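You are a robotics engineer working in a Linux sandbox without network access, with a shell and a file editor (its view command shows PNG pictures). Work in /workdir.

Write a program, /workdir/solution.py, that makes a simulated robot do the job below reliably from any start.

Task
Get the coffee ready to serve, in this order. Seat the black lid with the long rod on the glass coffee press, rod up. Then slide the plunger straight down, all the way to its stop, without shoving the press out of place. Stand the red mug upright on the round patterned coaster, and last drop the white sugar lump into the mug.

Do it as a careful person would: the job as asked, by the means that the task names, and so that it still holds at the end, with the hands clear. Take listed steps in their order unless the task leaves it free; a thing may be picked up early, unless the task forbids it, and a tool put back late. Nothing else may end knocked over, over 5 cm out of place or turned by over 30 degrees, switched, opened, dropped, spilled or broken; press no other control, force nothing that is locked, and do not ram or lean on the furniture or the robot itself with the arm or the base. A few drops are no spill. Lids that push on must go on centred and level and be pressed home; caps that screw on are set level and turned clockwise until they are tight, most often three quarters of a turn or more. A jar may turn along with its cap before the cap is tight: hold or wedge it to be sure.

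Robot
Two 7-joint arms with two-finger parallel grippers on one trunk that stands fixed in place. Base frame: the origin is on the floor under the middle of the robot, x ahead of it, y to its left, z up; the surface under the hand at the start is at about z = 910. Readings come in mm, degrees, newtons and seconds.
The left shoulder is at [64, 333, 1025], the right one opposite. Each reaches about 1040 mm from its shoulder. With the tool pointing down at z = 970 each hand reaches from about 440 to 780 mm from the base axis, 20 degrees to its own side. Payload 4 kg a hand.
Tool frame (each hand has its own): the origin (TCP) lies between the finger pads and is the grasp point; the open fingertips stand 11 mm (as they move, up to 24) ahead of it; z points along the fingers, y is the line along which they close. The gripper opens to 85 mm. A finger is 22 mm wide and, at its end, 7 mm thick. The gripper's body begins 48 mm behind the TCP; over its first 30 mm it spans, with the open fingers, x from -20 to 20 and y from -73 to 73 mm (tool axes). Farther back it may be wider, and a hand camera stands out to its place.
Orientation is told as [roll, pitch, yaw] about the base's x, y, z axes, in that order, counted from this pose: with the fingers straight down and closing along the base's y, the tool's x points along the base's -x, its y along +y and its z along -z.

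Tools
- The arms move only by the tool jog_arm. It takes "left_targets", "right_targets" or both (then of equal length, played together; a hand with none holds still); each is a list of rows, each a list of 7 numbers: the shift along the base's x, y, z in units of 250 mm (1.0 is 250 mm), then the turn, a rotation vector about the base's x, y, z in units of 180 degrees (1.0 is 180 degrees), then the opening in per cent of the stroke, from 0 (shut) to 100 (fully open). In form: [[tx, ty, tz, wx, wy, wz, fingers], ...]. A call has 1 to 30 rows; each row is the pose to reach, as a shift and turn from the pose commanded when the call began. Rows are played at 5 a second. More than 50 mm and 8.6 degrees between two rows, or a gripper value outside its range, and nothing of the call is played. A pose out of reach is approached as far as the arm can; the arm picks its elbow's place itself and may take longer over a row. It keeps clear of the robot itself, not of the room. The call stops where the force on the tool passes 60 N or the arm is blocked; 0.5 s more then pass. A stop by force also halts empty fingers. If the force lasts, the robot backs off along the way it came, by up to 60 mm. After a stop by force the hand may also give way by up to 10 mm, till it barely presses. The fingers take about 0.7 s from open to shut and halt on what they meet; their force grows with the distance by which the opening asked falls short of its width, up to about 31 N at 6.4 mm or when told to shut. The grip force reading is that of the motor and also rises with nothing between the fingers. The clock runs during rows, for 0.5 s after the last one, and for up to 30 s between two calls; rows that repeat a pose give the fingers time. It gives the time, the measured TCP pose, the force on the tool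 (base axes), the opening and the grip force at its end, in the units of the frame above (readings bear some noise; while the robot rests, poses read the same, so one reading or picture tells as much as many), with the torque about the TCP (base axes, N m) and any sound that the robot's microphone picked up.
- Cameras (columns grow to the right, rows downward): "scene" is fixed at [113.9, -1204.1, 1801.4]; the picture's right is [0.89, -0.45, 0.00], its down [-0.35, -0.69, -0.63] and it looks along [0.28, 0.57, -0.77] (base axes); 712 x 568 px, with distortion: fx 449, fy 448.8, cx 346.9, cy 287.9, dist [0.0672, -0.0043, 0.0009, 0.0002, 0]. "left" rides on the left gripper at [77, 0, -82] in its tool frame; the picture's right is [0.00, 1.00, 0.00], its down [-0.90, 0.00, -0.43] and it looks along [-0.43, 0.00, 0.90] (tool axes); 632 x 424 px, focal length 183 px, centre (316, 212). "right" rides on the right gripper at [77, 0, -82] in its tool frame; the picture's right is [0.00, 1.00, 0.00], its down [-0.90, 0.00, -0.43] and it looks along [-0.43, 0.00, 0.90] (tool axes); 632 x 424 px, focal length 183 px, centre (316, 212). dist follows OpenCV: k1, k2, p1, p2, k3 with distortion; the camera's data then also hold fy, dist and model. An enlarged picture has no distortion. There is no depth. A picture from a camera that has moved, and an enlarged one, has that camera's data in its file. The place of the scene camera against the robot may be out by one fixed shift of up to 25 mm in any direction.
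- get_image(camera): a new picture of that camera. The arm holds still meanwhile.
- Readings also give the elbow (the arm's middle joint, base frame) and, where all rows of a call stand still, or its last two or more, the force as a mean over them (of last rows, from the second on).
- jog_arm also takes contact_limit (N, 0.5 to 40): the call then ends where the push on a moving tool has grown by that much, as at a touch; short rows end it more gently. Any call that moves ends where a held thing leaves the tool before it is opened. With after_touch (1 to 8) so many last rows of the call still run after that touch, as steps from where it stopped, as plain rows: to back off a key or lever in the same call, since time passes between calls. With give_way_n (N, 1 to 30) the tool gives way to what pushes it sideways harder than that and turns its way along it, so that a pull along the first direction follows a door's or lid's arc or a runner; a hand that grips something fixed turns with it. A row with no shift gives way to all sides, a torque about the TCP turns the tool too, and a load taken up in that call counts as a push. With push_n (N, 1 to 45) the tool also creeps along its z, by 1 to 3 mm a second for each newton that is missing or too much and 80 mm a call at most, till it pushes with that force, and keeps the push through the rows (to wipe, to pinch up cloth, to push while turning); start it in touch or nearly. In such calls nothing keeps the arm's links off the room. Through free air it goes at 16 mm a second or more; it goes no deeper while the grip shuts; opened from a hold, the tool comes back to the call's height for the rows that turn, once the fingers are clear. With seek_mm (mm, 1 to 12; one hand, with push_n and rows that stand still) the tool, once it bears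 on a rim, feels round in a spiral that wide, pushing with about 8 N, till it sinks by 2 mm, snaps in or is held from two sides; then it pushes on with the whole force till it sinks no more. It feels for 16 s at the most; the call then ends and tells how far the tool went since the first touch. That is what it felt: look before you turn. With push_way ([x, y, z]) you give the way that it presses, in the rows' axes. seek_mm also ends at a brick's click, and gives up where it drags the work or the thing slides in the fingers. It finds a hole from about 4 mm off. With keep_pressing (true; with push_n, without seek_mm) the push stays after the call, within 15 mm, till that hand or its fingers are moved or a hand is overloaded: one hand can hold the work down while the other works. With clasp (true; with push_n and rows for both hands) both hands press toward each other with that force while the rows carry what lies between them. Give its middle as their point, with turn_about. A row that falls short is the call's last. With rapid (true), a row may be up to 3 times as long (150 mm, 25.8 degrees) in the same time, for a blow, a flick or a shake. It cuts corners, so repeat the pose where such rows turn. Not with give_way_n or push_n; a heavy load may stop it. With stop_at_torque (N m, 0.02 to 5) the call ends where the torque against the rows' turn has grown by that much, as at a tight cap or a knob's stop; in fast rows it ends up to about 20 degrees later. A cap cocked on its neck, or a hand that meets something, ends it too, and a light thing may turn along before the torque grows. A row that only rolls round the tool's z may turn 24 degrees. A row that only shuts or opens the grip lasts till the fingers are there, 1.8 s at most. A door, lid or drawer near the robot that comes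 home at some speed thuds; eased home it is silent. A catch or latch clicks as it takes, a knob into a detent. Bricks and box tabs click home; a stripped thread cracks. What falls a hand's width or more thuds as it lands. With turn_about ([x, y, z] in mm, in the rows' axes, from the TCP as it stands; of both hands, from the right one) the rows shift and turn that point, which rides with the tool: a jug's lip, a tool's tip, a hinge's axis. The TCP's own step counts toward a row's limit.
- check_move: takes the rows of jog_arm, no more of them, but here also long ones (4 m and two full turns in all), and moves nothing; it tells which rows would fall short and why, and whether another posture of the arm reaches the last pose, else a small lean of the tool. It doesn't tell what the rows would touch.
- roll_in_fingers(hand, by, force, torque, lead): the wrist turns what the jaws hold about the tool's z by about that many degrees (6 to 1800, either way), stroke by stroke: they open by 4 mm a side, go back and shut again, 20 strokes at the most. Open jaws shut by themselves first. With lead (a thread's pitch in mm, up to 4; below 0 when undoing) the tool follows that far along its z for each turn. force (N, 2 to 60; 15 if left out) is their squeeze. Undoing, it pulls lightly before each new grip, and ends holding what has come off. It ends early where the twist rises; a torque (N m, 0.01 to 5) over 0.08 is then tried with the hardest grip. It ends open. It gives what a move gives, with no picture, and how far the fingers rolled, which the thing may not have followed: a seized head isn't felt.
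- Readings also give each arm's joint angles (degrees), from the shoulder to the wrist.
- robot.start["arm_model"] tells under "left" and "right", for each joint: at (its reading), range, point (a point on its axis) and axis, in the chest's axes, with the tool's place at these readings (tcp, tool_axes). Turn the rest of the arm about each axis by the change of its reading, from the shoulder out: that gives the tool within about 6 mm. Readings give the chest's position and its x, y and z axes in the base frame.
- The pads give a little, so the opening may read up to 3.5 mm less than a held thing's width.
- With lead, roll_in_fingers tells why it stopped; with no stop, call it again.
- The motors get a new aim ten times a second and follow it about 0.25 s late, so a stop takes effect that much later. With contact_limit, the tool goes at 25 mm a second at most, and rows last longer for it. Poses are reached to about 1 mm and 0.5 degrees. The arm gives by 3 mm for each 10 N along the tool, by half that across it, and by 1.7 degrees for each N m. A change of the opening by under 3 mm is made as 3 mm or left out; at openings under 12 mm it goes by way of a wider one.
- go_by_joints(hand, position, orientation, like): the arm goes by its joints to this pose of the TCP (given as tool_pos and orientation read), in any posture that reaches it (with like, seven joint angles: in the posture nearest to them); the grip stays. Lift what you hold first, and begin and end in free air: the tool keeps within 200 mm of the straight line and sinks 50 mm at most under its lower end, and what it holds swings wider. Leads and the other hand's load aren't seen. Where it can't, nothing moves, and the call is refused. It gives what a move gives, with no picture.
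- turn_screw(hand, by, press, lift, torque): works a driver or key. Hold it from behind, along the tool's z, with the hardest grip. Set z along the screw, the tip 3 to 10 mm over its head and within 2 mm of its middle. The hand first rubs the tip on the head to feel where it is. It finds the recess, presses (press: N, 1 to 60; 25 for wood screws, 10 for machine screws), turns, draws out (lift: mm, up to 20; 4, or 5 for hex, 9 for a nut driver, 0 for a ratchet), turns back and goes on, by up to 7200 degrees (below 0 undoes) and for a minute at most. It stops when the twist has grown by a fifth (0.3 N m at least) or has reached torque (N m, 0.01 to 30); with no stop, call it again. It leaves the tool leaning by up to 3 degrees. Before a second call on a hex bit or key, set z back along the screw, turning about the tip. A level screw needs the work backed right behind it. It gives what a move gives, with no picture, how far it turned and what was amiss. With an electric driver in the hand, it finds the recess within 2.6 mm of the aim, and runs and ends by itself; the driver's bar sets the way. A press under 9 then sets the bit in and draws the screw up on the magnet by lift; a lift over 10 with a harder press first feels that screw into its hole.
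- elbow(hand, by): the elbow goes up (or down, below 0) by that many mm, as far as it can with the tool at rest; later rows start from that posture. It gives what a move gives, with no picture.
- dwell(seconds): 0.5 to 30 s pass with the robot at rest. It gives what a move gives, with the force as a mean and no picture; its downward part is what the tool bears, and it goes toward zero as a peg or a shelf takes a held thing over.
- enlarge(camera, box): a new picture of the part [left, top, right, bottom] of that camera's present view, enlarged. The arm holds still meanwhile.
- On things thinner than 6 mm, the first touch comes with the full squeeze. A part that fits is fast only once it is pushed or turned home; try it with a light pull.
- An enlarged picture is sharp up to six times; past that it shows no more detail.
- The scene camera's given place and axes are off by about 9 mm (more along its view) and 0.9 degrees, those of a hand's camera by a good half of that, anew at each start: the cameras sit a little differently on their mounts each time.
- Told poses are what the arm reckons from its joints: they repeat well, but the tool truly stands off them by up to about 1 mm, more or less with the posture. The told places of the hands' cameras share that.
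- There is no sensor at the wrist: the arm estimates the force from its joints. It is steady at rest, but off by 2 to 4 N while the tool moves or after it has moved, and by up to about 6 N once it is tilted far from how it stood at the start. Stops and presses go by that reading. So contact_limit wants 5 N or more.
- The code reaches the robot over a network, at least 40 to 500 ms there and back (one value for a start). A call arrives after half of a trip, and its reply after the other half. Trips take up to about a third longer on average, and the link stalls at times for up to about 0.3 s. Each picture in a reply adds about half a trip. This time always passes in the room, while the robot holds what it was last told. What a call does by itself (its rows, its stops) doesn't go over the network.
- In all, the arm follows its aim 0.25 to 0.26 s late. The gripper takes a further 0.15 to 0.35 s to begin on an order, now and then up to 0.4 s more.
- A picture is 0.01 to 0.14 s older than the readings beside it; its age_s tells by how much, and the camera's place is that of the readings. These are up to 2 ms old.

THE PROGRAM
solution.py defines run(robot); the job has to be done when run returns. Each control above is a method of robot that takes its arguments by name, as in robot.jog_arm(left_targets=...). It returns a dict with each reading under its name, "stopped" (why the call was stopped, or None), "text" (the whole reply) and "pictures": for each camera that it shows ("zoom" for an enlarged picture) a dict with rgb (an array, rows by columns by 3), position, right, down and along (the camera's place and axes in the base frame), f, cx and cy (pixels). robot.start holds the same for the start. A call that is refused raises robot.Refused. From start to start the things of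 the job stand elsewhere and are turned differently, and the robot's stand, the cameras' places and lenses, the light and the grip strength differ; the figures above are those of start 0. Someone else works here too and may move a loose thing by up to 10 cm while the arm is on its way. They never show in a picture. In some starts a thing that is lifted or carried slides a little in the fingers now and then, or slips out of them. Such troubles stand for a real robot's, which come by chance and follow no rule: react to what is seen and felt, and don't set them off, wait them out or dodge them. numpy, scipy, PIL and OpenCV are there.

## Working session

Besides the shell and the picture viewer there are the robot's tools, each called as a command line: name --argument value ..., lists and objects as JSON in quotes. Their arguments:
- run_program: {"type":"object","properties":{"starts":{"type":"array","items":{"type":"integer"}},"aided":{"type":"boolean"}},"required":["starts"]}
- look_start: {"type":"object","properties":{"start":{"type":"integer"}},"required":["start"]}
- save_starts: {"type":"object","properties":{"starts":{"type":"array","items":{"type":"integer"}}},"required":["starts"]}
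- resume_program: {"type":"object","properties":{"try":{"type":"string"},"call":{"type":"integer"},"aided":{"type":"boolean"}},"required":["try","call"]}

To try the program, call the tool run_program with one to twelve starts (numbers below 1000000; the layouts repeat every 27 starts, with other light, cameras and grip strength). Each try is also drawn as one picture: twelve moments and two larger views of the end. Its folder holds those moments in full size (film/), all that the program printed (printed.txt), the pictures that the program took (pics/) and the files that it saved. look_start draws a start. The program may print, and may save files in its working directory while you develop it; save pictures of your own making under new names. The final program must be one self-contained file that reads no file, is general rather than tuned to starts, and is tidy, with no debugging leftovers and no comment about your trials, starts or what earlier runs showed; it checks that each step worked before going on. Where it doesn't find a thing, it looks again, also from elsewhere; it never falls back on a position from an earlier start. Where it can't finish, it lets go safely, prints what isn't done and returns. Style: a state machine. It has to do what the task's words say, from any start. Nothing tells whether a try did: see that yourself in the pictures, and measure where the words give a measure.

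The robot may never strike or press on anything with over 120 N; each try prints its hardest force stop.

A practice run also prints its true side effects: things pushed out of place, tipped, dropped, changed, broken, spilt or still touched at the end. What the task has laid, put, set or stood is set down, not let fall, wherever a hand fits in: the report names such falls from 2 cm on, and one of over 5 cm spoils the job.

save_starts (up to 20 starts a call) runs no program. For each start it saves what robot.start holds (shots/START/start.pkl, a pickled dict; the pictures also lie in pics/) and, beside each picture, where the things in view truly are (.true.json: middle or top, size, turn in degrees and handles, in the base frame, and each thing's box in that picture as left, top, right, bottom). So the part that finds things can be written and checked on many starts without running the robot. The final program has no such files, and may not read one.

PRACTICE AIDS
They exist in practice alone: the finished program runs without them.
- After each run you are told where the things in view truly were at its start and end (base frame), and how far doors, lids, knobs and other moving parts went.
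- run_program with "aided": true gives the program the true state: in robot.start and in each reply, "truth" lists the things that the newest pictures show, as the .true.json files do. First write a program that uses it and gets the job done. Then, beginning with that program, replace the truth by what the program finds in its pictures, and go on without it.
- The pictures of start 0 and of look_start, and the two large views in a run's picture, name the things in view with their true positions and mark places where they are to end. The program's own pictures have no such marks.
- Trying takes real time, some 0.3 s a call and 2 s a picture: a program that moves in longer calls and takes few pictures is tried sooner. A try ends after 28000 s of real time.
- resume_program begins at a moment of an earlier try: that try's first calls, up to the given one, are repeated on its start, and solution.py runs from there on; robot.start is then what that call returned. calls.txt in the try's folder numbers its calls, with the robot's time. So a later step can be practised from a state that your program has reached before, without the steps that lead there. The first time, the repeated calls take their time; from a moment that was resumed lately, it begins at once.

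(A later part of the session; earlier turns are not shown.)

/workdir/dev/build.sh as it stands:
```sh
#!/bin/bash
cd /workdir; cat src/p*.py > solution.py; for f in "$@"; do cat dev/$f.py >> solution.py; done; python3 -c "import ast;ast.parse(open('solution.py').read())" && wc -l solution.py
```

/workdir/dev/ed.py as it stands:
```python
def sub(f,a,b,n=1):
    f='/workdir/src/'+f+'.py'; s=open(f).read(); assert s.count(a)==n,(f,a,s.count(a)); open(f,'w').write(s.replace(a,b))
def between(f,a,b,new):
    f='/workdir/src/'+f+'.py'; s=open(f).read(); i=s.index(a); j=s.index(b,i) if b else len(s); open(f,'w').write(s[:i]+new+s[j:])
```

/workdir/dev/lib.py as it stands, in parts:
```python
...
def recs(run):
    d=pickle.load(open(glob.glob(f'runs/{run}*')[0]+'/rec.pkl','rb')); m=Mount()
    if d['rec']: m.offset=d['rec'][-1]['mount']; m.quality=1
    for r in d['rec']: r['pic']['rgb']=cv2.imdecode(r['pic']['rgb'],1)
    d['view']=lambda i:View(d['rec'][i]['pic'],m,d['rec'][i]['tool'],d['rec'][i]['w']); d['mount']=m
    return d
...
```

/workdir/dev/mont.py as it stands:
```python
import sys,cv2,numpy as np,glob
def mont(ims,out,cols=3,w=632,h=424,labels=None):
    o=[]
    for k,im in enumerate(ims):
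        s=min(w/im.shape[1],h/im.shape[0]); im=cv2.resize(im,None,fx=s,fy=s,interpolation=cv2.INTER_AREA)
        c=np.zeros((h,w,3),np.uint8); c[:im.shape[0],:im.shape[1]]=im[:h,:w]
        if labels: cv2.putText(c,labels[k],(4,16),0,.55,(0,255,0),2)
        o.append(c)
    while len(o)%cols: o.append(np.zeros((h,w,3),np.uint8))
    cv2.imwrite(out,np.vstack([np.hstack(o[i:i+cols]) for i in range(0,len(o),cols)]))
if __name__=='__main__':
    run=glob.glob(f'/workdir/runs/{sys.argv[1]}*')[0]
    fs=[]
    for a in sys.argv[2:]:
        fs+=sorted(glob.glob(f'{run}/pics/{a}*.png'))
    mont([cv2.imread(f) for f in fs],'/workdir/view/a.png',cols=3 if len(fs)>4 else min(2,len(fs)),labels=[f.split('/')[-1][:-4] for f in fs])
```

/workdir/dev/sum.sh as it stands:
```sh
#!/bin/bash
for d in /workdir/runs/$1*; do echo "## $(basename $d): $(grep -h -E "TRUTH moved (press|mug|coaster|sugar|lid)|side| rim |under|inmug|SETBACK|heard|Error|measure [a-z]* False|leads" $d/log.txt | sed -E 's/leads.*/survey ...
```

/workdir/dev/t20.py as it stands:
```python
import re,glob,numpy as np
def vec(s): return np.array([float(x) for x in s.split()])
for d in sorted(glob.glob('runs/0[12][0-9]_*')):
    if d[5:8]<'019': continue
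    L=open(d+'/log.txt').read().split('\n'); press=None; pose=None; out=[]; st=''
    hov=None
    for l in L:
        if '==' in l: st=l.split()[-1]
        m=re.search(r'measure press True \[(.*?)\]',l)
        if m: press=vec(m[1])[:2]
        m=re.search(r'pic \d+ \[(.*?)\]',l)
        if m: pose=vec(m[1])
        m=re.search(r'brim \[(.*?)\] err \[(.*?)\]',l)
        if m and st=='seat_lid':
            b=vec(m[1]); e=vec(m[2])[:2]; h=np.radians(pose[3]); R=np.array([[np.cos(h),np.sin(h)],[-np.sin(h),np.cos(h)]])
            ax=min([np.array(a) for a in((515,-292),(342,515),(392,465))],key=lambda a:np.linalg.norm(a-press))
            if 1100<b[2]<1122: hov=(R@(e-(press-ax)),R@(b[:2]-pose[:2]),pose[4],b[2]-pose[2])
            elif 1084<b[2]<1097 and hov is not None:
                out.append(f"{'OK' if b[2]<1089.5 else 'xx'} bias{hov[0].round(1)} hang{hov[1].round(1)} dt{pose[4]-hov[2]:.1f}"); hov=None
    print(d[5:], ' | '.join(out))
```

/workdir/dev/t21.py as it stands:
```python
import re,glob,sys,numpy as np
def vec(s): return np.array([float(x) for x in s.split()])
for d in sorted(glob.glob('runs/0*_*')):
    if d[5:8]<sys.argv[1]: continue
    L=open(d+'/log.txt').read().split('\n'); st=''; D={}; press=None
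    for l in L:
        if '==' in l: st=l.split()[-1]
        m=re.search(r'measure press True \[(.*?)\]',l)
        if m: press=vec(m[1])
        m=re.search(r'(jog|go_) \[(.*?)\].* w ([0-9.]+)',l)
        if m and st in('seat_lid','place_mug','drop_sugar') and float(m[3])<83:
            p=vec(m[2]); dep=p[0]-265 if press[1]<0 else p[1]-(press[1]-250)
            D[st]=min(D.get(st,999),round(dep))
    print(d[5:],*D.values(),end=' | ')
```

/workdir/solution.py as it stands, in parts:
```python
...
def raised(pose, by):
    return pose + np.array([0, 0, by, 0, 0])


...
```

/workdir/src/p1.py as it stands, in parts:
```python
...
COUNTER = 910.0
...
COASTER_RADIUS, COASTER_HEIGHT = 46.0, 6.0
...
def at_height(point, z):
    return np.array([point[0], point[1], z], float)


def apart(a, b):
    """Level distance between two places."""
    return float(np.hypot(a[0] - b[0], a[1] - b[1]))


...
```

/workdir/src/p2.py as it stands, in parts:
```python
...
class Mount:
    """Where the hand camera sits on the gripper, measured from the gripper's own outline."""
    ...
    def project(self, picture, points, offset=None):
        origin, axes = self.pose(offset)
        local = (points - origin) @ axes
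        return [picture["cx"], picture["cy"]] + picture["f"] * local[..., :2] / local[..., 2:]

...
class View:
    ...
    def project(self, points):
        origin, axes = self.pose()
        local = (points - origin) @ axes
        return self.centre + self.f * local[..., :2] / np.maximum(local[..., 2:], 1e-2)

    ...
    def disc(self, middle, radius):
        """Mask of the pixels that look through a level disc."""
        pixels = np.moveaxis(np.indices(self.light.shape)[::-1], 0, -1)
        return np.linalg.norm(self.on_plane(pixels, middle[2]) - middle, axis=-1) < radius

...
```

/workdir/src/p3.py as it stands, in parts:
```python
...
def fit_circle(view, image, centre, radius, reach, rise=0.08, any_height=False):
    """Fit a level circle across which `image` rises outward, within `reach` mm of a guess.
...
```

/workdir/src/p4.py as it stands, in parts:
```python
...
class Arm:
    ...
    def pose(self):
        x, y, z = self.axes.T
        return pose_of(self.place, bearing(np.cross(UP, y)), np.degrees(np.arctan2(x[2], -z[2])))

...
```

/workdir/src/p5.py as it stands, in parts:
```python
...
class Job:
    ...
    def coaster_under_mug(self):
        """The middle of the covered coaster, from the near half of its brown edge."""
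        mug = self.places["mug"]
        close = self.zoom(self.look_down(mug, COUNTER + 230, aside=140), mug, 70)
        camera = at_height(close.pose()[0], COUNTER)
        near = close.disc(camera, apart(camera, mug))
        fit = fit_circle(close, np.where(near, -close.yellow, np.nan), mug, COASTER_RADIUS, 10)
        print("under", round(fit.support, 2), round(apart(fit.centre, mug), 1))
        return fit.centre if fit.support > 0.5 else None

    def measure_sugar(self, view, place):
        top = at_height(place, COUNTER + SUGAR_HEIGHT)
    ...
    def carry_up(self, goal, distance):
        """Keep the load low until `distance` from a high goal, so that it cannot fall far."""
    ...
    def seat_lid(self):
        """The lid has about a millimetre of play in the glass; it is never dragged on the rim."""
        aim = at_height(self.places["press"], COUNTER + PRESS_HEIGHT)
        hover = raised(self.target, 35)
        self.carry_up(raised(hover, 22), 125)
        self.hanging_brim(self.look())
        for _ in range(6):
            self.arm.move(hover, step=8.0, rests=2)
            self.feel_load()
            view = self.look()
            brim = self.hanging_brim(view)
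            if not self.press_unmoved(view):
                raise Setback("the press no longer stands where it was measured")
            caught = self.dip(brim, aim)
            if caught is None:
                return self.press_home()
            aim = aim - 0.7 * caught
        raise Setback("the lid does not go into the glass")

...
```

run_program --starts '[43,54,76,82,84,86,88,90,92,93]' --aided true

```text
start 43: the program ran to its end; ended at 253 s after 143 calls; force stops 0; side effects: none; picture: runs/027_start43/film.png
truly, at the start (base frame, mm): cafetiere lid middle [470.0, -518.0, 930.0], turned -134.0 degrees; cafetiere middle [527.0, -271.0, 992.0], turned 60.0 degrees; cafetiere plunger middle [470.0, -518.0, 1002.0], slid to 0.5 (shut 0.0, open 130.0); mug middle [501.0, -828.0, 955.0], turned -25.0 degrees; coaster middle [344.0, -823.0, 913.0], turned -168.0 degrees; sugar lump middle [436.0, -635.0, 916.0], turned -94.0 degrees; pepper mill head middle [638.0, -242.0, 1144.0], turned to 0.0 degrees (shut 0.0, open 360.0); spice jar middle [600.0, -193.0, 952.0], turned -90.0 degrees; oil bottle middle [600.0, -427.0, 1005.0], turned -90.0 degrees; vinegar bottle middle [600.0, -502.0, 1042.0], turned -90.0 degrees; pepper mill middle [638.0, -242.0, 1012.0], turned -90.0 degrees; spice jar middle [630.0, -362.0, 975.0], turned -90.0 degrees; radio volume knob middle [736.0, -201.0, 1206.0], turned to 0.0 degrees (shut 0.0, open 140.0); radio tuning knob middle [736.0, -263.0, 1206.0], turned to 0.0 degrees (shut 0.0, open 180.0); radio middle [780.0, -232.0, 1235.0], turned -90.0 degrees
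truly, at the end (base frame, mm): cafetiere lid middle [516.0, -292.0, 1083.0], turned -85.0 degrees; cafetiere middle [527.0, -271.0, 992.0], turned 60.0 degrees; cafetiere plunger middle [516.0, -292.0, 1026.0], slid to 130.0 (shut 0.0, open 130.0); mug middle [359.0, -834.0, 961.0], turned -35.0 degrees; coaster middle [344.0, -823.0, 913.0], turned -168.0 degrees; sugar lump middle [339.0, -816.0, 928.0], turned -132.0 degrees; vinegar bottle middle [600.0, -502.0, 1042.0], turned -90.0 degrees
truly, parts that move: cafetiere plunger slides from 0 (shut) to 130 (open) mm: 0.5 at the start, 0.5 to 130 on the way, 130 at the end; pepper mill head turns from 0 (shut) to 360 (open) degrees: 0 at the start, 0 to 0 on the way, 0 at the end; radio volume knob turns from 0 (shut) to 140 (open) degrees: 0 at the start, 0 to 0 on the way, 0 at the end; radio tuning knob turns from 0 (shut) to 180 (open) degrees: 0 at the start, 0 to 0 on the way, 0 at the end; pan drawer slides from 0 (shut) to 400 (open) mm: 0 at the start, 0 to 0 on the way, 0 at the end; narrow drawer slides from 0 (shut) to 400 (open) mm: 0 at the start, 0 to 0 on the way, 0 at the end
The coffee is ready.

start 54: the program ran to its end; ended at 247 s after 149 calls; force stops 0; side effects: none; picture: runs/027_start54/film.png
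truly, at the start (base frame, mm): cafetiere lid middle [360.0, -643.0, 930.0], turned -15.0 degrees; cafetiere middle [527.0, -271.0, 992.0], turned 60.0 degrees; cafetiere plunger middle [360.0, -643.0, 1002.0], slid to 0.5 (shut 0.0, open 130.0); mug middle [466.0, -874.0, 955.0], turned 55.0 degrees; coaster middle [325.0, -995.0, 913.0], turned -62.0 degrees; sugar lump middle [306.0, -744.0, 916.0], turned 172.0 degrees; pepper mill head middle [638.0, -242.0, 1144.0], turned to 0.0 degrees (shut 0.0, open 360.0); spice jar middle [600.0, -193.0, 952.0], turned -90.0 degrees; pepper mill middle [638.0, -242.0, 1012.0], turned -90.0 degrees; radio volume knob middle [736.0, -201.0, 1206.0], turned to 0.0 degrees (shut 0.0, open 140.0); radio tuning knob middle [736.0, -263.0, 1206.0], turned to 0.0 degrees (shut 0.0, open 180.0); vinegar bottle middle [600.0, -502.0, 1042.0], turned -90.0 degrees; oil bottle middle [600.0, -427.0, 1005.0], turned -90.0 degrees; radio middle [780.0, -232.0, 1235.0], turned -90.0 degrees
truly, at the end (base frame, mm): cafetiere lid middle [514.0, -291.0, 1083.0], turned 48.0 degrees; cafetiere middle [527.0, -271.0, 992.0], turned 60.0 degrees; cafetiere plunger middle [514.0, -291.0, 1026.0], slid to 130.0 (shut 0.0, open 130.0); mug middle [328.0, -977.0, 961.0], turned 78.0 degrees; coaster middle [325.0, -995.0, 913.0], turned -62.0 degrees; sugar lump middle [335.0, -1017.0, 930.0], turned -170.0 degrees; cooking spoon middle [676.0, -767.0, 1053.0], turned 92.0 degrees
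truly, parts that move: cafetiere plunger slides from 0 (shut) to 130 (open) mm: 0.5 at the start, 0.4 to 130 on the way, 130 at the end; pepper mill head turns from 0 (shut) to 360 (open) degrees: 0 at the start, 0 to 0 on the way, 0 at the end; radio volume knob turns from 0 (shut) to 140 (open) degrees: 0 at the start, 0 to 0 on the way, 0 at the end; radio tuning knob turns from 0 (shut) to 180 (open) degrees: 0 at the start, 0 to 0 on the way, 0 at the end; pan drawer slides from 0 (shut) to 400 (open) mm: 0 at the start, 0 to 0 on the way, 0 at the end; narrow drawer slides from 0 (shut) to 400 (open) mm: 0 at the start, 0 to 0 on the way, 0 at the end; baking drawer slides from 0 (shut) to 400 (open) mm: 0 at the start, 0 to 0 on the way, 0 at the end
The coffee is ready.

start 76: the program ran to its end; ended at 266 s after 144 calls; force stops 0; side effects: none; picture: runs/027_start76/film.png
truly, at the start (base frame, mm): cafetiere lid middle [418.0, -583.0, 930.0], turned 167.0 degrees; cafetiere middle [527.0, -271.0, 992.0], turned 60.0 degrees; cafetiere plunger middle [418.0, -583.0, 1002.0], slid to 0.5 (shut 0.0, open 130.0); mug middle [458.0, -725.0, 955.0], turned -157.0 degrees; coaster middle [362.0, -973.0, 913.0], turned 63.0 degrees; sugar lump middle [299.0, -487.0, 916.0], turned -138.0 degrees; pepper mill head middle [638.0, -242.0, 1144.0], turned to 0.0 degrees (shut 0.0, open 360.0); spice jar middle [600.0, -193.0, 952.0], turned -90.0 degrees; pepper mill middle [638.0, -242.0, 1012.0], turned -90.0 degrees; radio volume knob middle [736.0, -201.0, 1206.0], turned to 0.0 degrees (shut 0.0, open 140.0); vinegar bottle middle [600.0, -502.0, 1042.0], turned -90.0 degrees; oil bottle middle [600.0, -427.0, 1005.0], turned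 -90.0 degrees; radio tuning knob middle [736.0, -263.0, 1206.0], turned to 0.0 degrees (shut 0.0, open 180.0); spice jar middle [630.0, -362.0, 975.0], turned -90.0 degrees; radio middle [780.0, -232.0, 1235.0], turned -90.0 degrees
truly, at the end (base frame, mm): cafetiere lid middle [516.0, -293.0, 1083.0], turned -141.0 degrees; cafetiere middle [527.0, -271.0, 992.0], turned 60.0 degrees; cafetiere plunger middle [516.0, -293.0, 1026.0], slid to 130.0 (shut 0.0, open 130.0); mug middle [346.0, -966.0, 961.0], turned 154.0 degrees; coaster middle [362.0, -973.0, 913.0], turned 63.0 degrees; sugar lump middle [369.0, -988.0, 928.0], turned -159.0 degrees; cooking spoon middle [676.0, -767.0, 1053.0], turned 92.0 degrees; cooking spoon middle [701.0, -764.0, 1049.0], turned 87.0 degrees
truly, parts that move: cafetiere plunger slides from 0 (shut) to 130 (open) mm: 0.5 at the start, 0.4 to 130 on the way, 130 at the end; pepper mill head turns from 0 (shut) to 360 (open) degrees: 0 at the start, 0 to 0 on the way, 0 at the end; radio volume knob turns from 0 (shut) to 140 (open) degrees: 0 at the start, 0 to 0 on the way, 0 at the end; radio tuning knob turns from 0 (shut) to 180 (open) degrees: 0 at the start, 0 to 0 on the way, 0 at the end; pan drawer slides from 0 (shut) to 400 (open) mm: 0 at the start, 0 to 0 on the way, 0 at the end; narrow drawer slides from 0 (shut) to 400 (open) mm: 0 at the start, 0 to 0 on the way, 0 at the end; baking drawer slides from 0 (shut) to 400 (open) mm: 0 at the start, 0 to 0 on the way, 0 at the end
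The coffee is ready.

start 82: the program ran to its end; ended at 298 s after 163 calls; force stops 0; side effects: none; picture: runs/027_start82/film.png
truly, at the start (base frame, mm): cafetiere lid middle [457.0, 365.0, 930.0], turned 50.0 degrees; cafetiere middle [321.0, 527.0, 992.0], turned 150.0 degrees; cafetiere plunger middle [457.0, 365.0, 1002.0], slid to 0.5 (shut 0.0, open 130.0); mug middle [888.0, 451.0, 955.0], turned 146.0 degrees; coaster middle [873.0, 319.0, 913.0], turned 91.0 degrees; sugar lump middle [669.0, 424.0, 916.0], turned 114.0 degrees; pepper mill head middle [292.0, 638.0, 1144.0], turned to 0.0 degrees (shut 0.0, open 360.0); pepper mill middle [292.0, 638.0, 1012.0], turned 0.0 degrees; oil bottle middle [477.0, 600.0, 1005.0], turned 0.0 degrees; spice jar middle [412.0, 630.0, 975.0], turned 0.0 degrees; vinegar bottle middle [552.0, 600.0, 1042.0], turned 0.0 degrees; radio tuning knob middle [313.0, 736.0, 1206.0], turned to 0.0 degrees (shut 0.0, open 180.0); spice jar middle [243.0, 600.0, 952.0], turned 0.0 degrees; radio volume knob middle [251.0, 736.0, 1206.0], turned to 0.0 degrees (shut 0.0, open 140.0); radio middle [282.0, 780.0, 1235.0], turned 0.0 degrees; recipe tin lid middle [307.0, 785.0, 1098.0], turned 0.0 degrees
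truly, at the end (base frame, mm): cafetiere lid middle [341.0, 514.0, 1083.0], turned 154.0 degrees; cafetiere middle [321.0, 527.0, 992.0], turned 150.0 degrees; cafetiere plunger middle [341.0, 514.0, 1026.0], slid to 130.0 (shut 0.0, open 130.0); mug middle [859.0, 329.0, 961.0], turned 146.0 degrees; coaster middle [873.0, 319.0, 913.0], turned 91.0 degrees; sugar lump middle [888.0, 317.0, 930.0], turned 105.0 degrees; vinegar bottle middle [552.0, 600.0, 1042.0], turned 0.0 degrees; oil bottle middle [477.0, 600.0, 1005.0], turned 0.0 degrees; cooking spoon middle [817.0, 676.0, 1053.0], turned -178.0 degrees; cooking spoon middle [814.0, 701.0, 1049.0], turned 177.0 degrees; sauce bottle middle [537.0, 700.0, 1020.0], turned 0.0 degrees; spice jar middle [412.0, 630.0, 975.0], turned 0.0 degrees
truly, parts that move: cafetiere plunger slides from 0 (shut) to 130 (open) mm: 0.5 at the start, 0.4 to 130 on the way, 130 at the end; pepper mill head turns from 0 (shut) to 360 (open) degrees: 0 at the start, 0 to 0 on the way, 0 at the end; radio tuning knob turns from 0 (shut) to 180 (open) degrees: 0 at the start, 0 to 0 on the way, 0 at the end; radio volume knob turns from 0 (shut) to 140 (open) degrees: 0 at the start, 0 to 0 on the way, 0 at the end; pan drawer slides from 0 (shut) to 400 (open) mm: 0 at the start, 0 to 0 on the way, 0 at the end; narrow drawer slides from 0 (shut) to 400 (open) mm: 0 at the start, 0 to 0 on the way, 0 at the end
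Could not pick up the lid: the lid is not between the fingers
The coffee is ready.

start 84: the program ran to its end; ended at 362 s after 213 calls; force stops 0; side effects: none; picture: runs/027_start84/film.png
truly, at the start (base frame, mm): cafetiere lid middle [617.0, 368.0, 930.0], turned 168.0 degrees; cafetiere middle [371.0, 477.0, 992.0], turned 150.0 degrees; cafetiere plunger middle [617.0, 368.0, 1002.0], slid to 0.5 (shut 0.0, open 130.0); mug middle [763.0, 273.0, 955.0], turned -94.0 degrees; coaster middle [957.0, 343.0, 913.0], turned 130.0 degrees; sugar lump middle [685.0, 451.0, 916.0], turned 179.0 degrees; pepper mill head middle [342.0, 588.0, 1144.0], turned to 0.0 degrees (shut 0.0, open 360.0); pepper mill middle [342.0, 588.0, 1012.0], turned 0.0 degrees; radio tuning knob middle [363.0, 686.0, 1206.0], turned to 0.0 degrees (shut 0.0, open 180.0); radio volume knob middle [301.0, 686.0, 1206.0], turned to 0.0 degrees (shut 0.0, open 140.0); spice jar middle [293.0, 550.0, 952.0], turned 0.0 degrees; spice jar middle [462.0, 580.0, 975.0], turned 0.0 degrees; oil bottle middle [527.0, 550.0, 1005.0], turned 0.0 degrees; radio middle [332.0, 730.0, 1235.0], turned 0.0 degrees; vinegar bottle middle [602.0, 550.0, 1042.0], turned 0.0 degrees; recipe tin lid middle [357.0, 735.0, 1098.0], turned 0.0 degrees
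truly, at the end (base frame, mm): cafetiere lid middle [393.0, 466.0, 1083.0], turned -90.0 degrees; cafetiere middle [371.0, 477.0, 992.0], turned 150.0 degrees; mug middle [939.0, 336.0, 961.0], turned -154.0 degrees; coaster middle [958.0, 344.0, 913.0], turned 130.0 degrees; sugar lump middle [983.0, 346.0, 930.0], turned -153.0 degrees; vinegar bottle middle [602.0, 550.0, 1042.0], turned 0.0 degrees; cooking spoon middle [867.0, 626.0, 1053.0], turned -178.0 degrees; cooking spoon middle [865.0, 651.0, 1049.0], turned 177.0 degrees; oil bottle middle [527.0, 550.0, 1005.0], turned 0.0 degrees; sauce bottle middle [587.0, 650.0, 1020.0], turned 0.0 degrees; cooking spoon middle [919.0, 665.0, 1051.0], turned 0.0 degrees; utensil crock middle [892.0, 650.0, 995.0], turned 0.0 degrees; spice jar middle [462.0, 580.0, 975.0], turned 0.0 degrees; pan drawer middle [812.0, 444.0, 777.0], slid to 0.0 (shut 0.0, open 400.0); ale flagon middle [669.0, 728.0, 1049.0], turned -12.0 degrees
truly, parts that move: cafetiere plunger slides from 0 (shut) to 130 (open) mm: 0.5 at the start, 0.5 to 130 on the way, 130 at the end; pepper mill head turns from 0 (shut) to 360 (open) degrees: 0 at the start, 0 to 0 on the way, 0 at the end; radio tuning knob turns from 0 (shut) to 180 (open) degrees: 0 at the start, 0 to 0 on the way, 0 at the end; radio volume knob turns from 0 (shut) to 140 (open) degrees: 0 at the start, 0 to 0 on the way, 0 at the end; pan drawer slides from 0 (shut) to 400 (open) mm: 0 at the start, 0 to 0 on the way, 0 at the end; narrow drawer slides from 0 (shut) to 400 (open) mm: 0 at the start, 0 to 0 on the way, 0 at the end
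Could not seat the lid on the press: a move was stopped: stopped in row 7 (left hand): the held thing left the tool; the commanded pose is now the measured one
Could not seat the lid on the press: the lid has shifted in the fingers
The coffee is ready.

start 86: the program ran to its end; ended at 356 s after 170 calls; force stops 0; side effects: none; picture: runs/027_start86/film.png
truly, at the start (base frame, mm): cafetiere lid middle [486.0, -498.0, 930.0], turned 13.0 degrees; cafetiere middle [527.0, -271.0, 992.0], turned 60.0 degrees; cafetiere plunger middle [486.0, -498.0, 1002.0], slid to 0.5 (shut 0.0, open 130.0); mug middle [469.0, -793.0, 955.0], turned -20.0 degrees; coaster middle [494.0, -950.0, 913.0], turned 96.0 degrees; sugar lump middle [314.0, -706.0, 916.0], turned -61.0 degrees; pepper mill head middle [638.0, -242.0, 1144.0], turned to 0.0 degrees (shut 0.0, open 360.0); vinegar bottle middle [600.0, -502.0, 1042.0], turned -90.0 degrees; spice jar middle [600.0, -193.0, 952.0], turned -90.0 degrees; oil bottle middle [600.0, -427.0, 1005.0], turned -90.0 degrees; pepper mill middle [638.0, -242.0, 1012.0], turned -90.0 degrees; spice jar middle [630.0, -362.0, 975.0], turned -90.0 degrees; radio middle [780.0, -232.0, 1235.0], turned -90.0 degrees; sauce bottle middle [700.0, -487.0, 1020.0], turned -90.0 degrees
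truly, at the end (base frame, mm): cafetiere lid middle [514.0, -292.0, 1083.0], turned 49.0 degrees; cafetiere middle [527.0, -271.0, 992.0], turned 60.0 degrees; cafetiere plunger middle [514.0, -292.0, 1026.0], slid to 130.0 (shut 0.0, open 130.0); mug middle [511.0, -959.0, 961.0], turned -26.0 degrees; coaster middle [494.0, -950.0, 913.0], turned 96.0 degrees; sugar lump middle [503.0, -973.0, 930.0], turned 114.0 degrees; cooking spoon middle [676.0, -767.0, 1053.0], turned 92.0 degrees; cooking spoon middle [701.0, -764.0, 1049.0], turned 87.0 degrees; cooking spoon middle [715.0, -819.0, 1051.0], turned -90.0 degrees; vinegar bottle middle [600.0, -502.0, 1042.0], turned -90.0 degrees; utensil crock middle [700.0, -792.0, 995.0], turned -90.0 degrees; pan drawer middle [494.0, -712.0, 777.0], slid to 0.0 (shut 0.0, open 400.0)
truly, parts that move: cafetiere plunger slides from 0 (shut) to 130 (open) mm: 0.5 at the start, 0.5 to 130 on the way, 130 at the end; pepper mill head turns from 0 (shut) to 360 (open) degrees: 0 at the start, 0 to 0 on the way, 0 at the end; pan drawer slides from 0 (shut) to 400 (open) mm: 0 at the start, 0 to 0 on the way, 0 at the end; narrow drawer slides from 0 (shut) to 400 (open) mm: 0 at the start, 0 to 0 on the way, 0 at the end; radio tuning knob turns from 0 (shut) to 180 (open) degrees: 0 at the start, 0 to 0 on the way, 0 at the end; radio volume knob turns from 0 (shut) to 140 (open) degrees: 0 at the start, 0 to 0 on the way, 0 at the end; baking drawer slides from 0 (shut) to 400 (open) mm: 0 at the start, 0 to 0 on the way, 0 at the end; sugar drawer slides from 0 (shut) to 98 (open) mm: 0 at the start, 0 to 0 on the way, 0 at the end
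Could not seat the lid on the press: the lid has shifted in the fingers
The coffee is ready.

start 88: the program ran to its end; ended at 238 s after 141 calls; force stops 0; side effects: none; picture: runs/027_start88/film.png
truly, at the start (base frame, mm): cafetiere lid middle [571.0, 371.0, 930.0], turned -73.0 degrees; cafetiere middle [321.0, 477.0, 992.0], turned 150.0 degrees; cafetiere plunger middle [571.0, 371.0, 1002.0], slid to 0.5 (shut 0.0, open 130.0); mug middle [748.0, 484.0, 955.0], turned -91.0 degrees; coaster middle [960.0, 401.0, 913.0], turned -26.0 degrees; sugar lump middle [838.0, 267.0, 916.0], turned -97.0 degrees; pepper mill head middle [292.0, 588.0, 1144.0], turned to 0.0 degrees (shut 0.0, open 360.0); radio tuning knob middle [313.0, 686.0, 1206.0], turned to 0.0 degrees (shut 0.0, open 180.0); radio volume knob middle [251.0, 686.0, 1206.0], turned to 0.0 degrees (shut 0.0, open 140.0); pepper mill middle [292.0, 588.0, 1012.0], turned 0.0 degrees; radio middle [282.0, 730.0, 1235.0], turned 0.0 degrees; spice jar middle [243.0, 550.0, 952.0], turned 0.0 degrees; spice jar middle [412.0, 580.0, 975.0], turned 0.0 degrees; recipe tin lid middle [307.0, 735.0, 1098.0], turned 0.0 degrees; oil bottle middle [477.0, 550.0, 1005.0], turned 0.0 degrees; vinegar bottle middle [552.0, 550.0, 1042.0], turned 0.0 degrees
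truly, at the end (base frame, mm): cafetiere lid middle [343.0, 464.0, 1083.0], turned -16.0 degrees; cafetiere middle [321.0, 477.0, 992.0], turned 150.0 degrees; cafetiere plunger middle [343.0, 464.0, 1026.0], slid to 130.0 (shut 0.0, open 130.0); mug middle [944.0, 389.0, 961.0], turned -149.0 degrees; coaster middle [960.0, 401.0, 913.0], turned -26.0 degrees; sugar lump middle [966.0, 390.0, 928.0], turned -98.0 degrees; cooking spoon middle [817.0, 626.0, 1053.0], turned -178.0 degrees; cooking spoon middle [814.0, 651.0, 1049.0], turned 177.0 degrees; vinegar bottle middle [552.0, 550.0, 1042.0], turned 0.0 degrees; cooking spoon middle [869.0, 665.0, 1051.0], turned 0.0 degrees; utensil crock middle [842.0, 650.0, 995.0], turned 0.0 degrees; oil bottle middle [477.0, 550.0, 1005.0], turned 0.0 degrees; sauce bottle middle [537.0, 650.0, 1020.0], turned 0.0 degrees; ale flagon middle [619.0, 728.0, 1049.0], turned -12.0 degrees; pan drawer middle [762.0, 444.0, 777.0], slid to 0.0 (shut 0.0, open 400.0); spice jar middle [412.0, 580.0, 975.0], turned 0.0 degrees
truly, parts that move: cafetiere plunger slides from 0 (shut) to 130 (open) mm: 0.5 at the start, 0.5 to 130 on the way, 130 at the end; pepper mill head turns from 0 (shut) to 360 (open) degrees: 0 at the start, 0 to 0 on the way, 0 at the end; radio tuning knob turns from 0 (shut) to 180 (open) degrees: 0 at the start, 0 to 0 on the way, 0 at the end; radio volume knob turns from 0 (shut) to 140 (open) degrees: 0 at the start, 0 to 0 on the way, 0 at the end; pan drawer slides from 0 (shut) to 400 (open) mm: 0 at the start, 0 to 0 on the way, 0 at the end; narrow drawer slides from 0 (shut) to 400 (open) mm: 0 at the start, 0 to 0 on the way, 0 at the end; radio socket switch turns from 0 (shut) to 50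 (open) degrees: 50 at the start, 50 to 50 on the way, 50 at the end; baking drawer slides from 0 (shut) to 400 (open) mm: 0 at the start, 0 to 0 on the way, 0 at the end
The coffee is ready.

start 90: the program ran to its end; ended at 457 s after 241 calls; force stops 0; side effects: none; picture: runs/027_start90/film.png
truly, at the start (base frame, mm): cafetiere lid middle [550.0, 378.0, 930.0], turned -28.0 degrees; cafetiere middle [321.0, 477.0, 992.0], turned 150.0 degrees; cafetiere plunger middle [550.0, 378.0, 1002.0], slid to 0.5 (shut 0.0, open 130.0); mug middle [811.0, 365.0, 955.0], turned 134.0 degrees; coaster middle [960.0, 328.0, 913.0], turned -27.0 degrees; sugar lump middle [500.0, 475.0, 916.0], turned 81.0 degrees; pepper mill head middle [292.0, 588.0, 1144.0], turned to 0.0 degrees (shut 0.0, open 360.0); radio tuning knob middle [313.0, 686.0, 1206.0], turned to 0.0 degrees (shut 0.0, open 180.0); pepper mill middle [292.0, 588.0, 1012.0], turned 0.0 degrees; radio volume knob middle [251.0, 686.0, 1206.0], turned to 0.0 degrees (shut 0.0, open 140.0); spice jar middle [412.0, 580.0, 975.0], turned 0.0 degrees; spice jar middle [243.0, 550.0, 952.0], turned 0.0 degrees; oil bottle middle [477.0, 550.0, 1005.0], turned 0.0 degrees; radio middle [282.0, 730.0, 1235.0], turned 0.0 degrees; recipe tin lid middle [307.0, 735.0, 1098.0], turned 0.0 degrees; vinegar bottle middle [552.0, 550.0, 1042.0], turned 0.0 degrees
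truly, at the end (base frame, mm): cafetiere lid middle [344.0, 466.0, 1083.0], turned -169.0 degrees; cafetiere middle [322.0, 477.0, 992.0], turned 150.0 degrees; cafetiere plunger middle [344.0, 466.0, 1026.0], slid to 130.0 (shut 0.0, open 130.0); mug middle [941.0, 336.0, 961.0], turned 149.0 degrees; coaster middle [960.0, 328.0, 913.0], turned -27.0 degrees; sugar lump middle [959.0, 328.0, 928.0], turned -1.0 degrees; cooking spoon middle [817.0, 626.0, 1053.0], turned -178.0 degrees; vinegar bottle middle [552.0, 550.0, 1042.0], turned 0.0 degrees; cooking spoon middle [815.0, 651.0, 1049.0], turned 177.0 degrees; cooking spoon middle [869.0, 665.0, 1051.0], turned 0.0 degrees; oil bottle middle [477.0, 550.0, 1005.0], turned 0.0 degrees; utensil crock middle [842.0, 650.0, 995.0], turned 0.0 degrees; sauce bottle middle [537.0, 650.0, 1020.0], turned 0.0 degrees; pan drawer middle [762.0, 444.0, 777.0], slid to 0.0 (shut 0.0, open 400.0); ale flagon middle [619.0, 728.0, 1049.0], turned -12.0 degrees
truly, parts that move: cafetiere plunger slides from 0 (shut) to 130 (open) mm: 0.5 at the start, 0.5 to 130 on the way, 130 at the end; pepper mill head turns from 0 (shut) to 360 (open) degrees: 0 at the start, 0 to 0 on the way, 0 at the end; radio tuning knob turns from 0 (shut) to 180 (open) degrees: 0 at the start, 0 to 0 on the way, 0 at the end; radio volume knob turns from 0 (shut) to 140 (open) degrees: 0 at the start, 0 to 0 on the way, 0 at the end; pan drawer slides from 0 (shut) to 400 (open) mm: 0 at the start, 0 to 0 on the way, 0 at the end; narrow drawer slides from 0 (shut) to 400 (open) mm: 0 at the start, 0 to 0 on the way, 0 at the end; baking drawer slides from 0 (shut) to 400 (open) mm: 0 at the start, 0 to 0 on the way, 0 at the end
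Could not seat the lid on the press: the lid has shifted in the fingers
Could not seat the lid on the press: the lid has shifted in the fingers
Could not stand the mug on the coaster: a move was stopped: stopped in row 11 (left hand): the held thing left the tool; the commanded pose is now the measured one
The coffee is ready.

start 92: the program ran to its end; ended at 270 s after 149 calls; force stops 0; side effects: none; picture: runs/027_start92/film.png
truly, at the start (base frame, mm): cafetiere lid middle [403.0, -629.0, 930.0], turned -139.0 degrees; cafetiere middle [527.0, -271.0, 992.0], turned 60.0 degrees; cafetiere plunger middle [403.0, -629.0, 1002.0], slid to 0.5 (shut 0.0, open 130.0); mug middle [557.0, -681.0, 955.0], turned 170.0 degrees; coaster middle [528.0, -866.0, 913.0], turned -170.0 degrees; sugar lump middle [584.0, -573.0, 916.0], turned 141.0 degrees; vinegar bottle middle [600.0, -502.0, 1042.0], turned -90.0 degrees; oil bottle middle [600.0, -427.0, 1005.0], turned -90.0 degrees; pepper mill head middle [638.0, -242.0, 1144.0], turned to 0.0 degrees (shut 0.0, open 360.0); spice jar middle [630.0, -362.0, 975.0], turned -90.0 degrees; spice jar middle [600.0, -193.0, 952.0], turned -90.0 degrees; pepper mill middle [638.0, -242.0, 1012.0], turned -90.0 degrees; radio volume knob middle [736.0, -201.0, 1206.0], turned to 0.0 degrees (shut 0.0, open 140.0); sauce bottle middle [700.0, -487.0, 1020.0], turned -90.0 degrees; radio tuning knob middle [736.0, -263.0, 1206.0], turned to 0.0 degrees (shut 0.0, open 180.0); radio middle [780.0, -232.0, 1235.0], turned -90.0 degrees
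truly, at the end (base frame, mm): cafetiere lid middle [516.0, -292.0, 1083.0], turned -82.0 degrees; cafetiere middle [527.0, -271.0, 992.0], turned 60.0 degrees; cafetiere plunger middle [516.0, -292.0, 1026.0], slid to 130.0 (shut 0.0, open 130.0); mug middle [512.0, -859.0, 961.0], turned 156.0 degrees; coaster middle [528.0, -866.0, 913.0], turned -170.0 degrees; sugar lump middle [529.0, -846.0, 930.0], turned 112.0 degrees; cooking spoon middle [676.0, -767.0, 1053.0], turned 92.0 degrees; cooking spoon middle [701.0, -764.0, 1049.0], turned 87.0 degrees; vinegar bottle middle [600.0, -502.0, 1042.0], turned -90.0 degrees; cooking spoon middle [715.0, -819.0, 1051.0], turned -90.0 degrees; utensil crock middle [700.0, -792.0, 995.0], turned -90.0 degrees; oil bottle middle [600.0, -427.0, 1005.0], turned -90.0 degrees; pan drawer middle [494.0, -712.0, 777.0], slid to 0.0 (shut 0.0, open 400.0); sauce bottle middle [700.0, -487.0, 1020.0], turned -90.0 degrees
truly, parts that move: cafetiere plunger slides from 0 (shut) to 130 (open) mm: 0.5 at the start, 0.4 to 130 on the way, 130 at the end; pepper mill head turns from 0 (shut) to 360 (open) degrees: 0 at the start, 0 to 0 on the way, 0 at the end; radio volume knob turns from 0 (shut) to 140 (open) degrees: 0 at the start, 0 to 0 on the way, 0 at the end; radio tuning knob turns from 0 (shut) to 180 (open) degrees: 0 at the start, 0 to 0 on the way, 0 at the end; pan drawer slides from 0 (shut) to 400 (open) mm: 0 at the start, 0 to 0 on the way, 0 at the end; narrow drawer slides from 0 (shut) to 400 (open) mm: 0 at the start, 0 to 0 on the way, 0 at the end
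The coffee is ready.

start 93: the program ran to its end; ended at 275 s after 141 calls; force stops 0; side effects: none; picture: runs/027_start93/film.png
truly, at the start (base frame, mm): cafetiere lid middle [360.0, -265.0, 930.0], turned -119.0 degrees; cafetiere middle [527.0, -271.0, 992.0], turned 60.0 degrees; cafetiere plunger middle [360.0, -265.0, 1002.0], slid to 0.5 (shut 0.0, open 130.0); mug middle [501.0, -671.0, 955.0], turned 160.0 degrees; coaster middle [616.0, -977.0, 913.0], turned 108.0 degrees; sugar lump middle [301.0, -550.0, 916.0], turned -26.0 degrees; pepper mill head middle [638.0, -242.0, 1144.0], turned to 0.0 degrees (shut 0.0, open 360.0); radio volume knob middle [736.0, -201.0, 1206.0], turned to 0.0 degrees (shut 0.0, open 140.0); spice jar middle [600.0, -193.0, 952.0], turned -90.0 degrees; pepper mill middle [638.0, -242.0, 1012.0], turned -90.0 degrees; oil bottle middle [600.0, -427.0, 1005.0], turned -90.0 degrees; radio tuning knob middle [736.0, -263.0, 1206.0], turned to 0.0 degrees (shut 0.0, open 180.0); vinegar bottle middle [600.0, -502.0, 1042.0], turned -90.0 degrees; spice jar middle [630.0, -362.0, 975.0], turned -90.0 degrees; radio middle [780.0, -232.0, 1235.0], turned -90.0 degrees; recipe tin lid middle [785.0, -257.0, 1098.0], turned -90.0 degrees
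truly, at the end (base frame, mm): cafetiere lid middle [515.0, -292.0, 1083.0], turned -107.0 degrees; cafetiere middle [527.0, -271.0, 992.0], turned 60.0 degrees; cafetiere plunger middle [515.0, -292.0, 1026.0], slid to 130.0 (shut 0.0, open 130.0); mug middle [611.0, -960.0, 961.0], turned 105.0 degrees; coaster middle [616.0, -977.0, 913.0], turned 108.0 degrees; sugar lump middle [595.0, -987.0, 928.0], turned 83.0 degrees; cooking spoon middle [676.0, -767.0, 1053.0], turned 92.0 degrees; cooking spoon middle [701.0, -764.0, 1049.0], turned 87.0 degrees; cooking spoon middle [715.0, -819.0, 1051.0], turned -90.0 degrees; utensil crock middle [700.0, -792.0, 995.0], turned -90.0 degrees; vinegar bottle middle [600.0, -502.0, 1042.0], turned -90.0 degrees; ale flagon middle [778.0, -569.0, 1049.0], turned -102.0 degrees; sauce bottle middle [700.0, -487.0, 1020.0], turned -90.0 degrees; oil bottle middle [600.0, -427.0, 1005.0], turned -90.0 degrees
truly, parts that move: cafetiere plunger slides from 0 (shut) to 130 (open) mm: 0.5 at the start, 0.5 to 130 on the way, 130 at the end; pepper mill head turns from 0 (shut) to 360 (open) degrees: 0 at the start, 0 to 0 on the way, 0 at the end; radio volume knob turns from 0 (shut) to 140 (open) degrees: 0 at the start, 0 to 0 on the way, 0 at the end; radio tuning knob turns from 0 (shut) to 180 (open) degrees: 0 at the start, 0 to 0 on the way, 0 at the end; pan drawer slides from 0 (shut) to 400 (open) mm: 0 at the start, 0 to 0 on the way, 0 at the end; beef stock drawer slides from 0 (shut) to 98 (open) mm: 0 at the start, 0 to 0 on the way, 0 at the end; sugar drawer slides from 0 (shut) to 98 (open) mm: 0 at the start, 0 to 0 on the way, 0 at the end; veg stock drawer slides from 0 (shut) to 98 (open) mm: 0 at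 the start, 0 to 0 on the way, 0 at the end
The coffee is ready.
```

```bash
cd /workdir; dev/sum.sh 027 30 | sed -E 's/rim [0-9. ]*\|//g' | cut -c1-330; python3 dev/t21.py 027; echo; python3 dev/t20.py | sed -E 's/ +/ /g' | grep ^027 | cut -c1-200; for s in 84 86 90; do echo "# $s"; grep -B3 "SETBACK the lid has" runs/027_start$s/log.txt | grep -E "brim|pic" | sed -E 's/ +/ /g' | cut -c1-120; done
```

```text
## 027_start43: survey|under 1.0 0.4|under 1.0 0.4|inmug True off 2|
## 027_start54: survey|under 0.89 0.2|under 0.87 0.1|inmug True off 5|
## 027_start76: survey|under 0.89 0.8|under 0.89 1.0|inmug True off 1|
## 027_start82: survey|MOVED lid [457. 365. 930.] -> [534. 384. 930.]|SETBACK the lid is not between the fingers|under 0.87 0.8|under 0.87 0.7|inmug True off 5|
## 027_start84: survey|SETBACK a move was stopped: stopped in row 7 (left hand): the held |SETBACK the lid has shifted in the fingers|under 0.69 3.4|under 0.69 3.3|inmug True off 2|
## 027_start86: survey|SETBACK the lid has shifted in the fingers|under 1.0 0.2|under 1.0 0.2|inmug True off 5|
## 027_start88: survey|under 0.75 2.6|under 0.74 3.0|inmug True off 29|
## 027_start90: survey|SETBACK the lid has shifted in the fingers|SETBACK a move was stopped: stopped in row 11 (left hand): the hel|under 0.84 3.6|under 0.84 4.2|inmug True off 3|
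## 027_start92: survey|under 0.65 0.5|under 0.65 0.3|inmug True off 7|
## 027_start93: survey|MOVED mug [ 519.3 -677.7 955. ] -> [ 581.7 -628.2 955. ]|under 0.74 0.9|under 0.72 0.9|inmug True off 5|
027_start43 186 78 78 | 027_start54 141 61 51 | 027_start76 171 97 63 | 027_start82 142 54 54 | 027_start84 164 101 129 | 027_start86 188 153 172 | 027_start88 172 183 131 | 027_start90 171 112 112 | 027_start92 163 176 260 | 027_start93 130 257 108 | 
027_start43 OK bias[-0.2 -0.2] hang[-0.5 0.1] dt0.0
027_start54 OK bias[ 0.3 -0.3] hang[0.7 0.2] dt0.0
027_start76 OK bias[0.1 0.5] hang[-0.5 0.3] dt0.0
027_start82 OK bias[0.7 0.8] hang[-0. -0.6] dt0.0
027_start84 OK bias[-0.6 0.2] hang[-0.7 0. ] dt0.0
027_start86 OK bias[-0.1 0.6] hang[0.1 0.3] dt0.0
027_start88 OK bias[44.5 24.1] hang[-0.1 0.3] dt0.0
027_start90 OK bias[ -2.8 -48.6] hang[-2.1 0.2] dt0.0
027_start92 OK bias[-0.1 0.4] hang[0.4 0.7] dt0.0
027_start93 OK bias[0.2 0.3] hang[-0.4 0.1] dt0.0
# 84
139 pic 27 [ 392.3 465.3 1232.8 101.9 34.9] f183 q0.97
139 pic 28 [ 392.3 465.3 1232.8 101.9 34.9] f520 q0.97
139 brim [ 393. 462.8 1100.2] err [-0. -1.2 1.2] lid-press [ 0.8 -0.8 110. ]
# 86
99 pic 16 [ 515.8 -291.8 1232.8 25. 35. ] f183 q1.00
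99 pic 17 [ 515.8 -291.8 1232.8 25. 35. ] f530 q1.00
99 brim [ 505.3 -296.5 1106.5] err [0.3 0.5 0.5] lid-press [ -9.8 -4.8 117. ]
# 90
100 pic 16 [ 343.1 466. 1232.2 101.3 34.9] f183 q0.99
100 pic 17 [ 343.1 466. 1232.2 101.3 34.9] f539 q0.99
100 brim [ 343.8 462.9 1100.4] err [ 0.8 -0.1 1.4] lid-press [ 0.8 -1.8 110. ]
175 pic 28 [ 344.3 465.7 1232.9 93.1 35.2] f183 q0.99
175 pic 29 [ 344.3 465.7 1232.9 93.1 35.2] f538 q0.99
175 brim [ 344. 463. 1101.4] err [-0. 0. 2.4] lid-press [ 0.8 -1.8 110. ]
```

```bash
cd /workdir && cat dev/lib.py | head -40; cat > dev/t22.py <<'E'
exec(open('dev/lib.py').read())
import glob,os
neg=[];pos=[]
for run in sorted(glob.glob('runs/02[4-7]_*')):
    d=recs(os.path.basename(run))
    for i,r in enumerate(d['rec']):
        T=r['T']
        if r['load'] or 'mug' not in T or 'coaster' not in T: continue
        mug=at_height(T['mug'],COUNTER); on=T['mug'][2]>958
        if (r['pic']['f']>300)!=on: continue
        place,axes=r['tool']; cam=place+axes@Mount.ORIGIN
        if not(100<apart(cam,mug)<330 and cam[2]<1330): continue
        v=d['view'](i)
        uv=v.project(mug)
        if not(30<uv[0]<600 and 30<uv[1]<390): continue
        camera=at_height(v.pose()[0],COUNTER); near=v.disc(camera,apart(camera,mug))
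        fit=fit_circle(v,np.where(near,-v.yellow,np.nan),mug,COASTER_RADIUS,10)
        (pos if on else neg).append((round(fit.support,2),round(apart(fit.centre,mug),1),run[5:],i))
print(len(neg),sorted(neg)[::-1][:14]); print(len(pos),sorted(pos)[:10])
E
python3 dev/t22.py 2>&1 | sed 's/np.float64//g'
```

```text
import sys,time,pickle,json,glob; sys.path.insert(0,'dev')
from mont import mont
for _f in sorted(glob.glob('/workdir/src/p*.py')): exec(compile(open(_f).read(),_f,'exec'))
np.set_printoptions(precision=2,suppress=True,linewidth=200)
def body(t,off): return np.array(t['centre'])-off*unit(t['yaw'])
def posof(T):
    o={}
    for k,n,off in(('lid','cafetiere lid',0),('press','cafetiere',24.5),('mug','mug',19.5),('coaster','coaster',0),('sugar','sugar lump',0)):
        if T.get(n): o[k]=body(T[n],off); o[k+'_yaw']=T[n]['yaw']
    return o
def scenes(rng=range(40)):
    for s in rng:
        d=pickle.load(open(f'shots/{s}/start.pkl','rb'))
        T={t['name']:t for t in json.load(open(f'shots/{s}/pics/000_scene.true.json'))['things']}
        yield s,View(d['pictures']['scene']),posof(T)
def surveys(verbose=False):
    for r in sorted(glob.glob('runs/006_*')):
        d=pickle.load(open(r+'/rec.pkl','rb')); m=Mount(); V={}
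        for c in d['rec']:
            if c['f']<200 and c['tag']!='shut':
                m.calibrate(c); q=m.quality
                if verbose and c['tag'] in('hub','press','coaster'): print(r,c['tag'],m.offset,round(q,2))
        for c in d['rec']: V[c['tag']]=View(c,m,(c['p'],c['R']),c['w'])
        yield r[9:],V,posof(d['T'])
def show(v):
    im=v.picture['rgb'][...,::-1].copy()
    im[v.bare>0]=im[v.bare>0]*[.7,1,.7]; im[v.covered]=im[v.covered]*.6+[90,0,0]
    return im
def ev(s,g,p,tol):
    d=g.distance(p); 
    if np.isnan(s[d<tol]).all(): t=np.nan
    else: t=np.nanmax(s[d<tol])
    s=np.nan_to_num(s); f=np.where(d>70,s,0); i=np.unravel_index(f.argmax(),f.shape)
    return f"{t:.2f}/{f.max():.2f}"+(f"@{g.xy[i].astype(int).tolist()}".replace(' ','') if f.max()>.6*t else '')
def recs(run):
    d=pickle.load(open(glob.glob(f'runs/{run}*')[0]+'/rec.pkl','rb')); m=Mount()
    if d['rec']: m.offset=d['rec'][-1]['mount']; m.quality=1
    for r in d['rec']: r['pic']['rgb']=cv2.imdecode(r['pic']['rgb'],1)
    d['view']=lambda i:View(d['rec'][i]['pic'],m,d['rec'][i]['tool'],d['rec'][i]['w']); d['mount']=m
    return d
176 [((0.14), 13.0, '024_start57', 5), ((0.06), 23.4, '024_start64', 14), ((0.06), 10.4, '024_start64', 6), ((0.06), 3.9, '024_start64', 12), ((0.04), 12.2, '027_start90', 4), ((0.04), 10.8, '024_start60', 5), ((0.03), 18.0, '027_start90', 12), ((0.02), 8.7, '027_start92', 4), ((0.02), 8.5, '024_start59', 40), ((0.02), 7.0, '025_start59', 40), ((0.02), 4.0, '026_start77', 3), ((0.01), 13.8, '026_start75', 5), ((0.0), 0.0, '027_start93', 4), ((0.0), 0.0, '027_start93', 3)]
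64 [((0.65), 0.6, '027_start92', 36), ((0.65), 0.7, '027_start92', 45), ((0.67), 2.7, '027_start84', 68), ((0.67), 2.8, '027_start84', 59), ((0.69), 0.8, '026_start80', 47), ((0.7), 0.4, '027_start93', 46), ((0.72), 0.6, '024_start56', 37), ((0.72), 0.8, '024_start56', 46), ((0.74), 0.5, '027_start93', 37), ((0.74), 1.2, '025_start56', 71)]
```

```bash
cd /workdir && cp -r src /tmp/src_dbg && cp -r src dev/src_dbg && sed -i -E '/^\s*print\("(lump|under|unmoved|rim|side)",/d' src/p3.py src/p5.py && cat > /tmp/e.py <<'E'
exec(open('dev/ed.py').read())
sub('p5','''        return fit.centre if fit.support > 0.5 else None

    def measure_sugar''','''        return fit.centre if fit.support > 0.4 else None

    def measure_sugar''')
sub('p5','self.carry_up(raised(hover, 22), 125)','self.carry_up(raised(hover, 35), 125)')
E
python3 /tmp/e.py; dev/build.sh; grep -n "print(\|open(\|import " solution.py; grep -n "#" solution.py | grep -v -- "----" | cut -c1-150
```

```text
1491 solution.py
5:from collections import Counter, namedtuple
6:from contextlib import suppress
7:from enum import Enum
8:from itertools import product
10:import cv2
11:import numpy as np
12:from scipy import ndimage
13:from scipy.optimize import least_squares
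14:from scipy.spatial.transform import Rotation
1403:            print("The mug does not stand on the middle of the coaster.")
1468:            print("The sugar is not seen in the mug.")
1483:            print(f"Could not {state.value}: {error}")
1491:    print("Not done: " + "; ".join(left) if left else "The coffee is ready.")
19:# Sizes of the things. Heights count from each thing's own base.
28:# The arm and the gripper.
123:    # Straight edges of one half of the open gripper, in the tool frame.
276:# A *_score function rates every cell of a grid from 0 to 1 as the place of that thing.
481:        self.ceiling = np.inf     # limits the heights where the camera cannot tell them
586:        self.asked = STROKE       # the opening last asked for
587:        self.aim = self.place     # the place last asked for; the rows of a move count from it
657:            spin *= np.linalg.norm(spin) > 0.8    # a smaller turn only adds its own error
727:        # What the shut fingers carry is best kept over the counter, lest it fall to the floor.
766:SEATED = COUNTER + PRESS_HEIGHT - LID_SKIRT      # height of the lid's base on the press
767:CARRY = 40.0                                     # a load that slides down still clears flat things
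768:ROD_GRIP, MUG_GRIP = 113.0, 76.0                 # heights of the grips above the things' bases
769:SUGAR_OPENING = 42.0                             # the fingers go around the lump this far open
773:# Radius that a thing covers on the map, and the height up to which it may show there.
776:# Openings between which the shut fingers hold a thing properly.
781:# What is held: the pose it was taken in, and its middle and its bulk in the tool frame.
801:# Where to go on after a setback, if not in the same state.
819:        self.views = []           # recent wide pictures from the hand
820:        self.leads = {}           # likely places of each thing, from the last survey
821:        self.places = {}          # measured places
822:        self.brim = None          # middle of the lid's brim as it stands
823:        self.handle = 0.0         # bearing of the mug's handle
824:        self.mug_base = COUNTER   # height on which the mug stands
825:        self.sugar_faces = 0.0    # bearing of the lump's faces
826:        self.press_view = None    # the open press from above
827:        self.knob_top = None      # set once the lid is on the press
830:        self.trail = []           # the poses through which the load has been carried
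831:        self.target = None        # the pose in which the load is to be let go
1234:        axis = (rod / np.linalg.norm(rod) - UP) / 2    # it may have swung or slid aside
```

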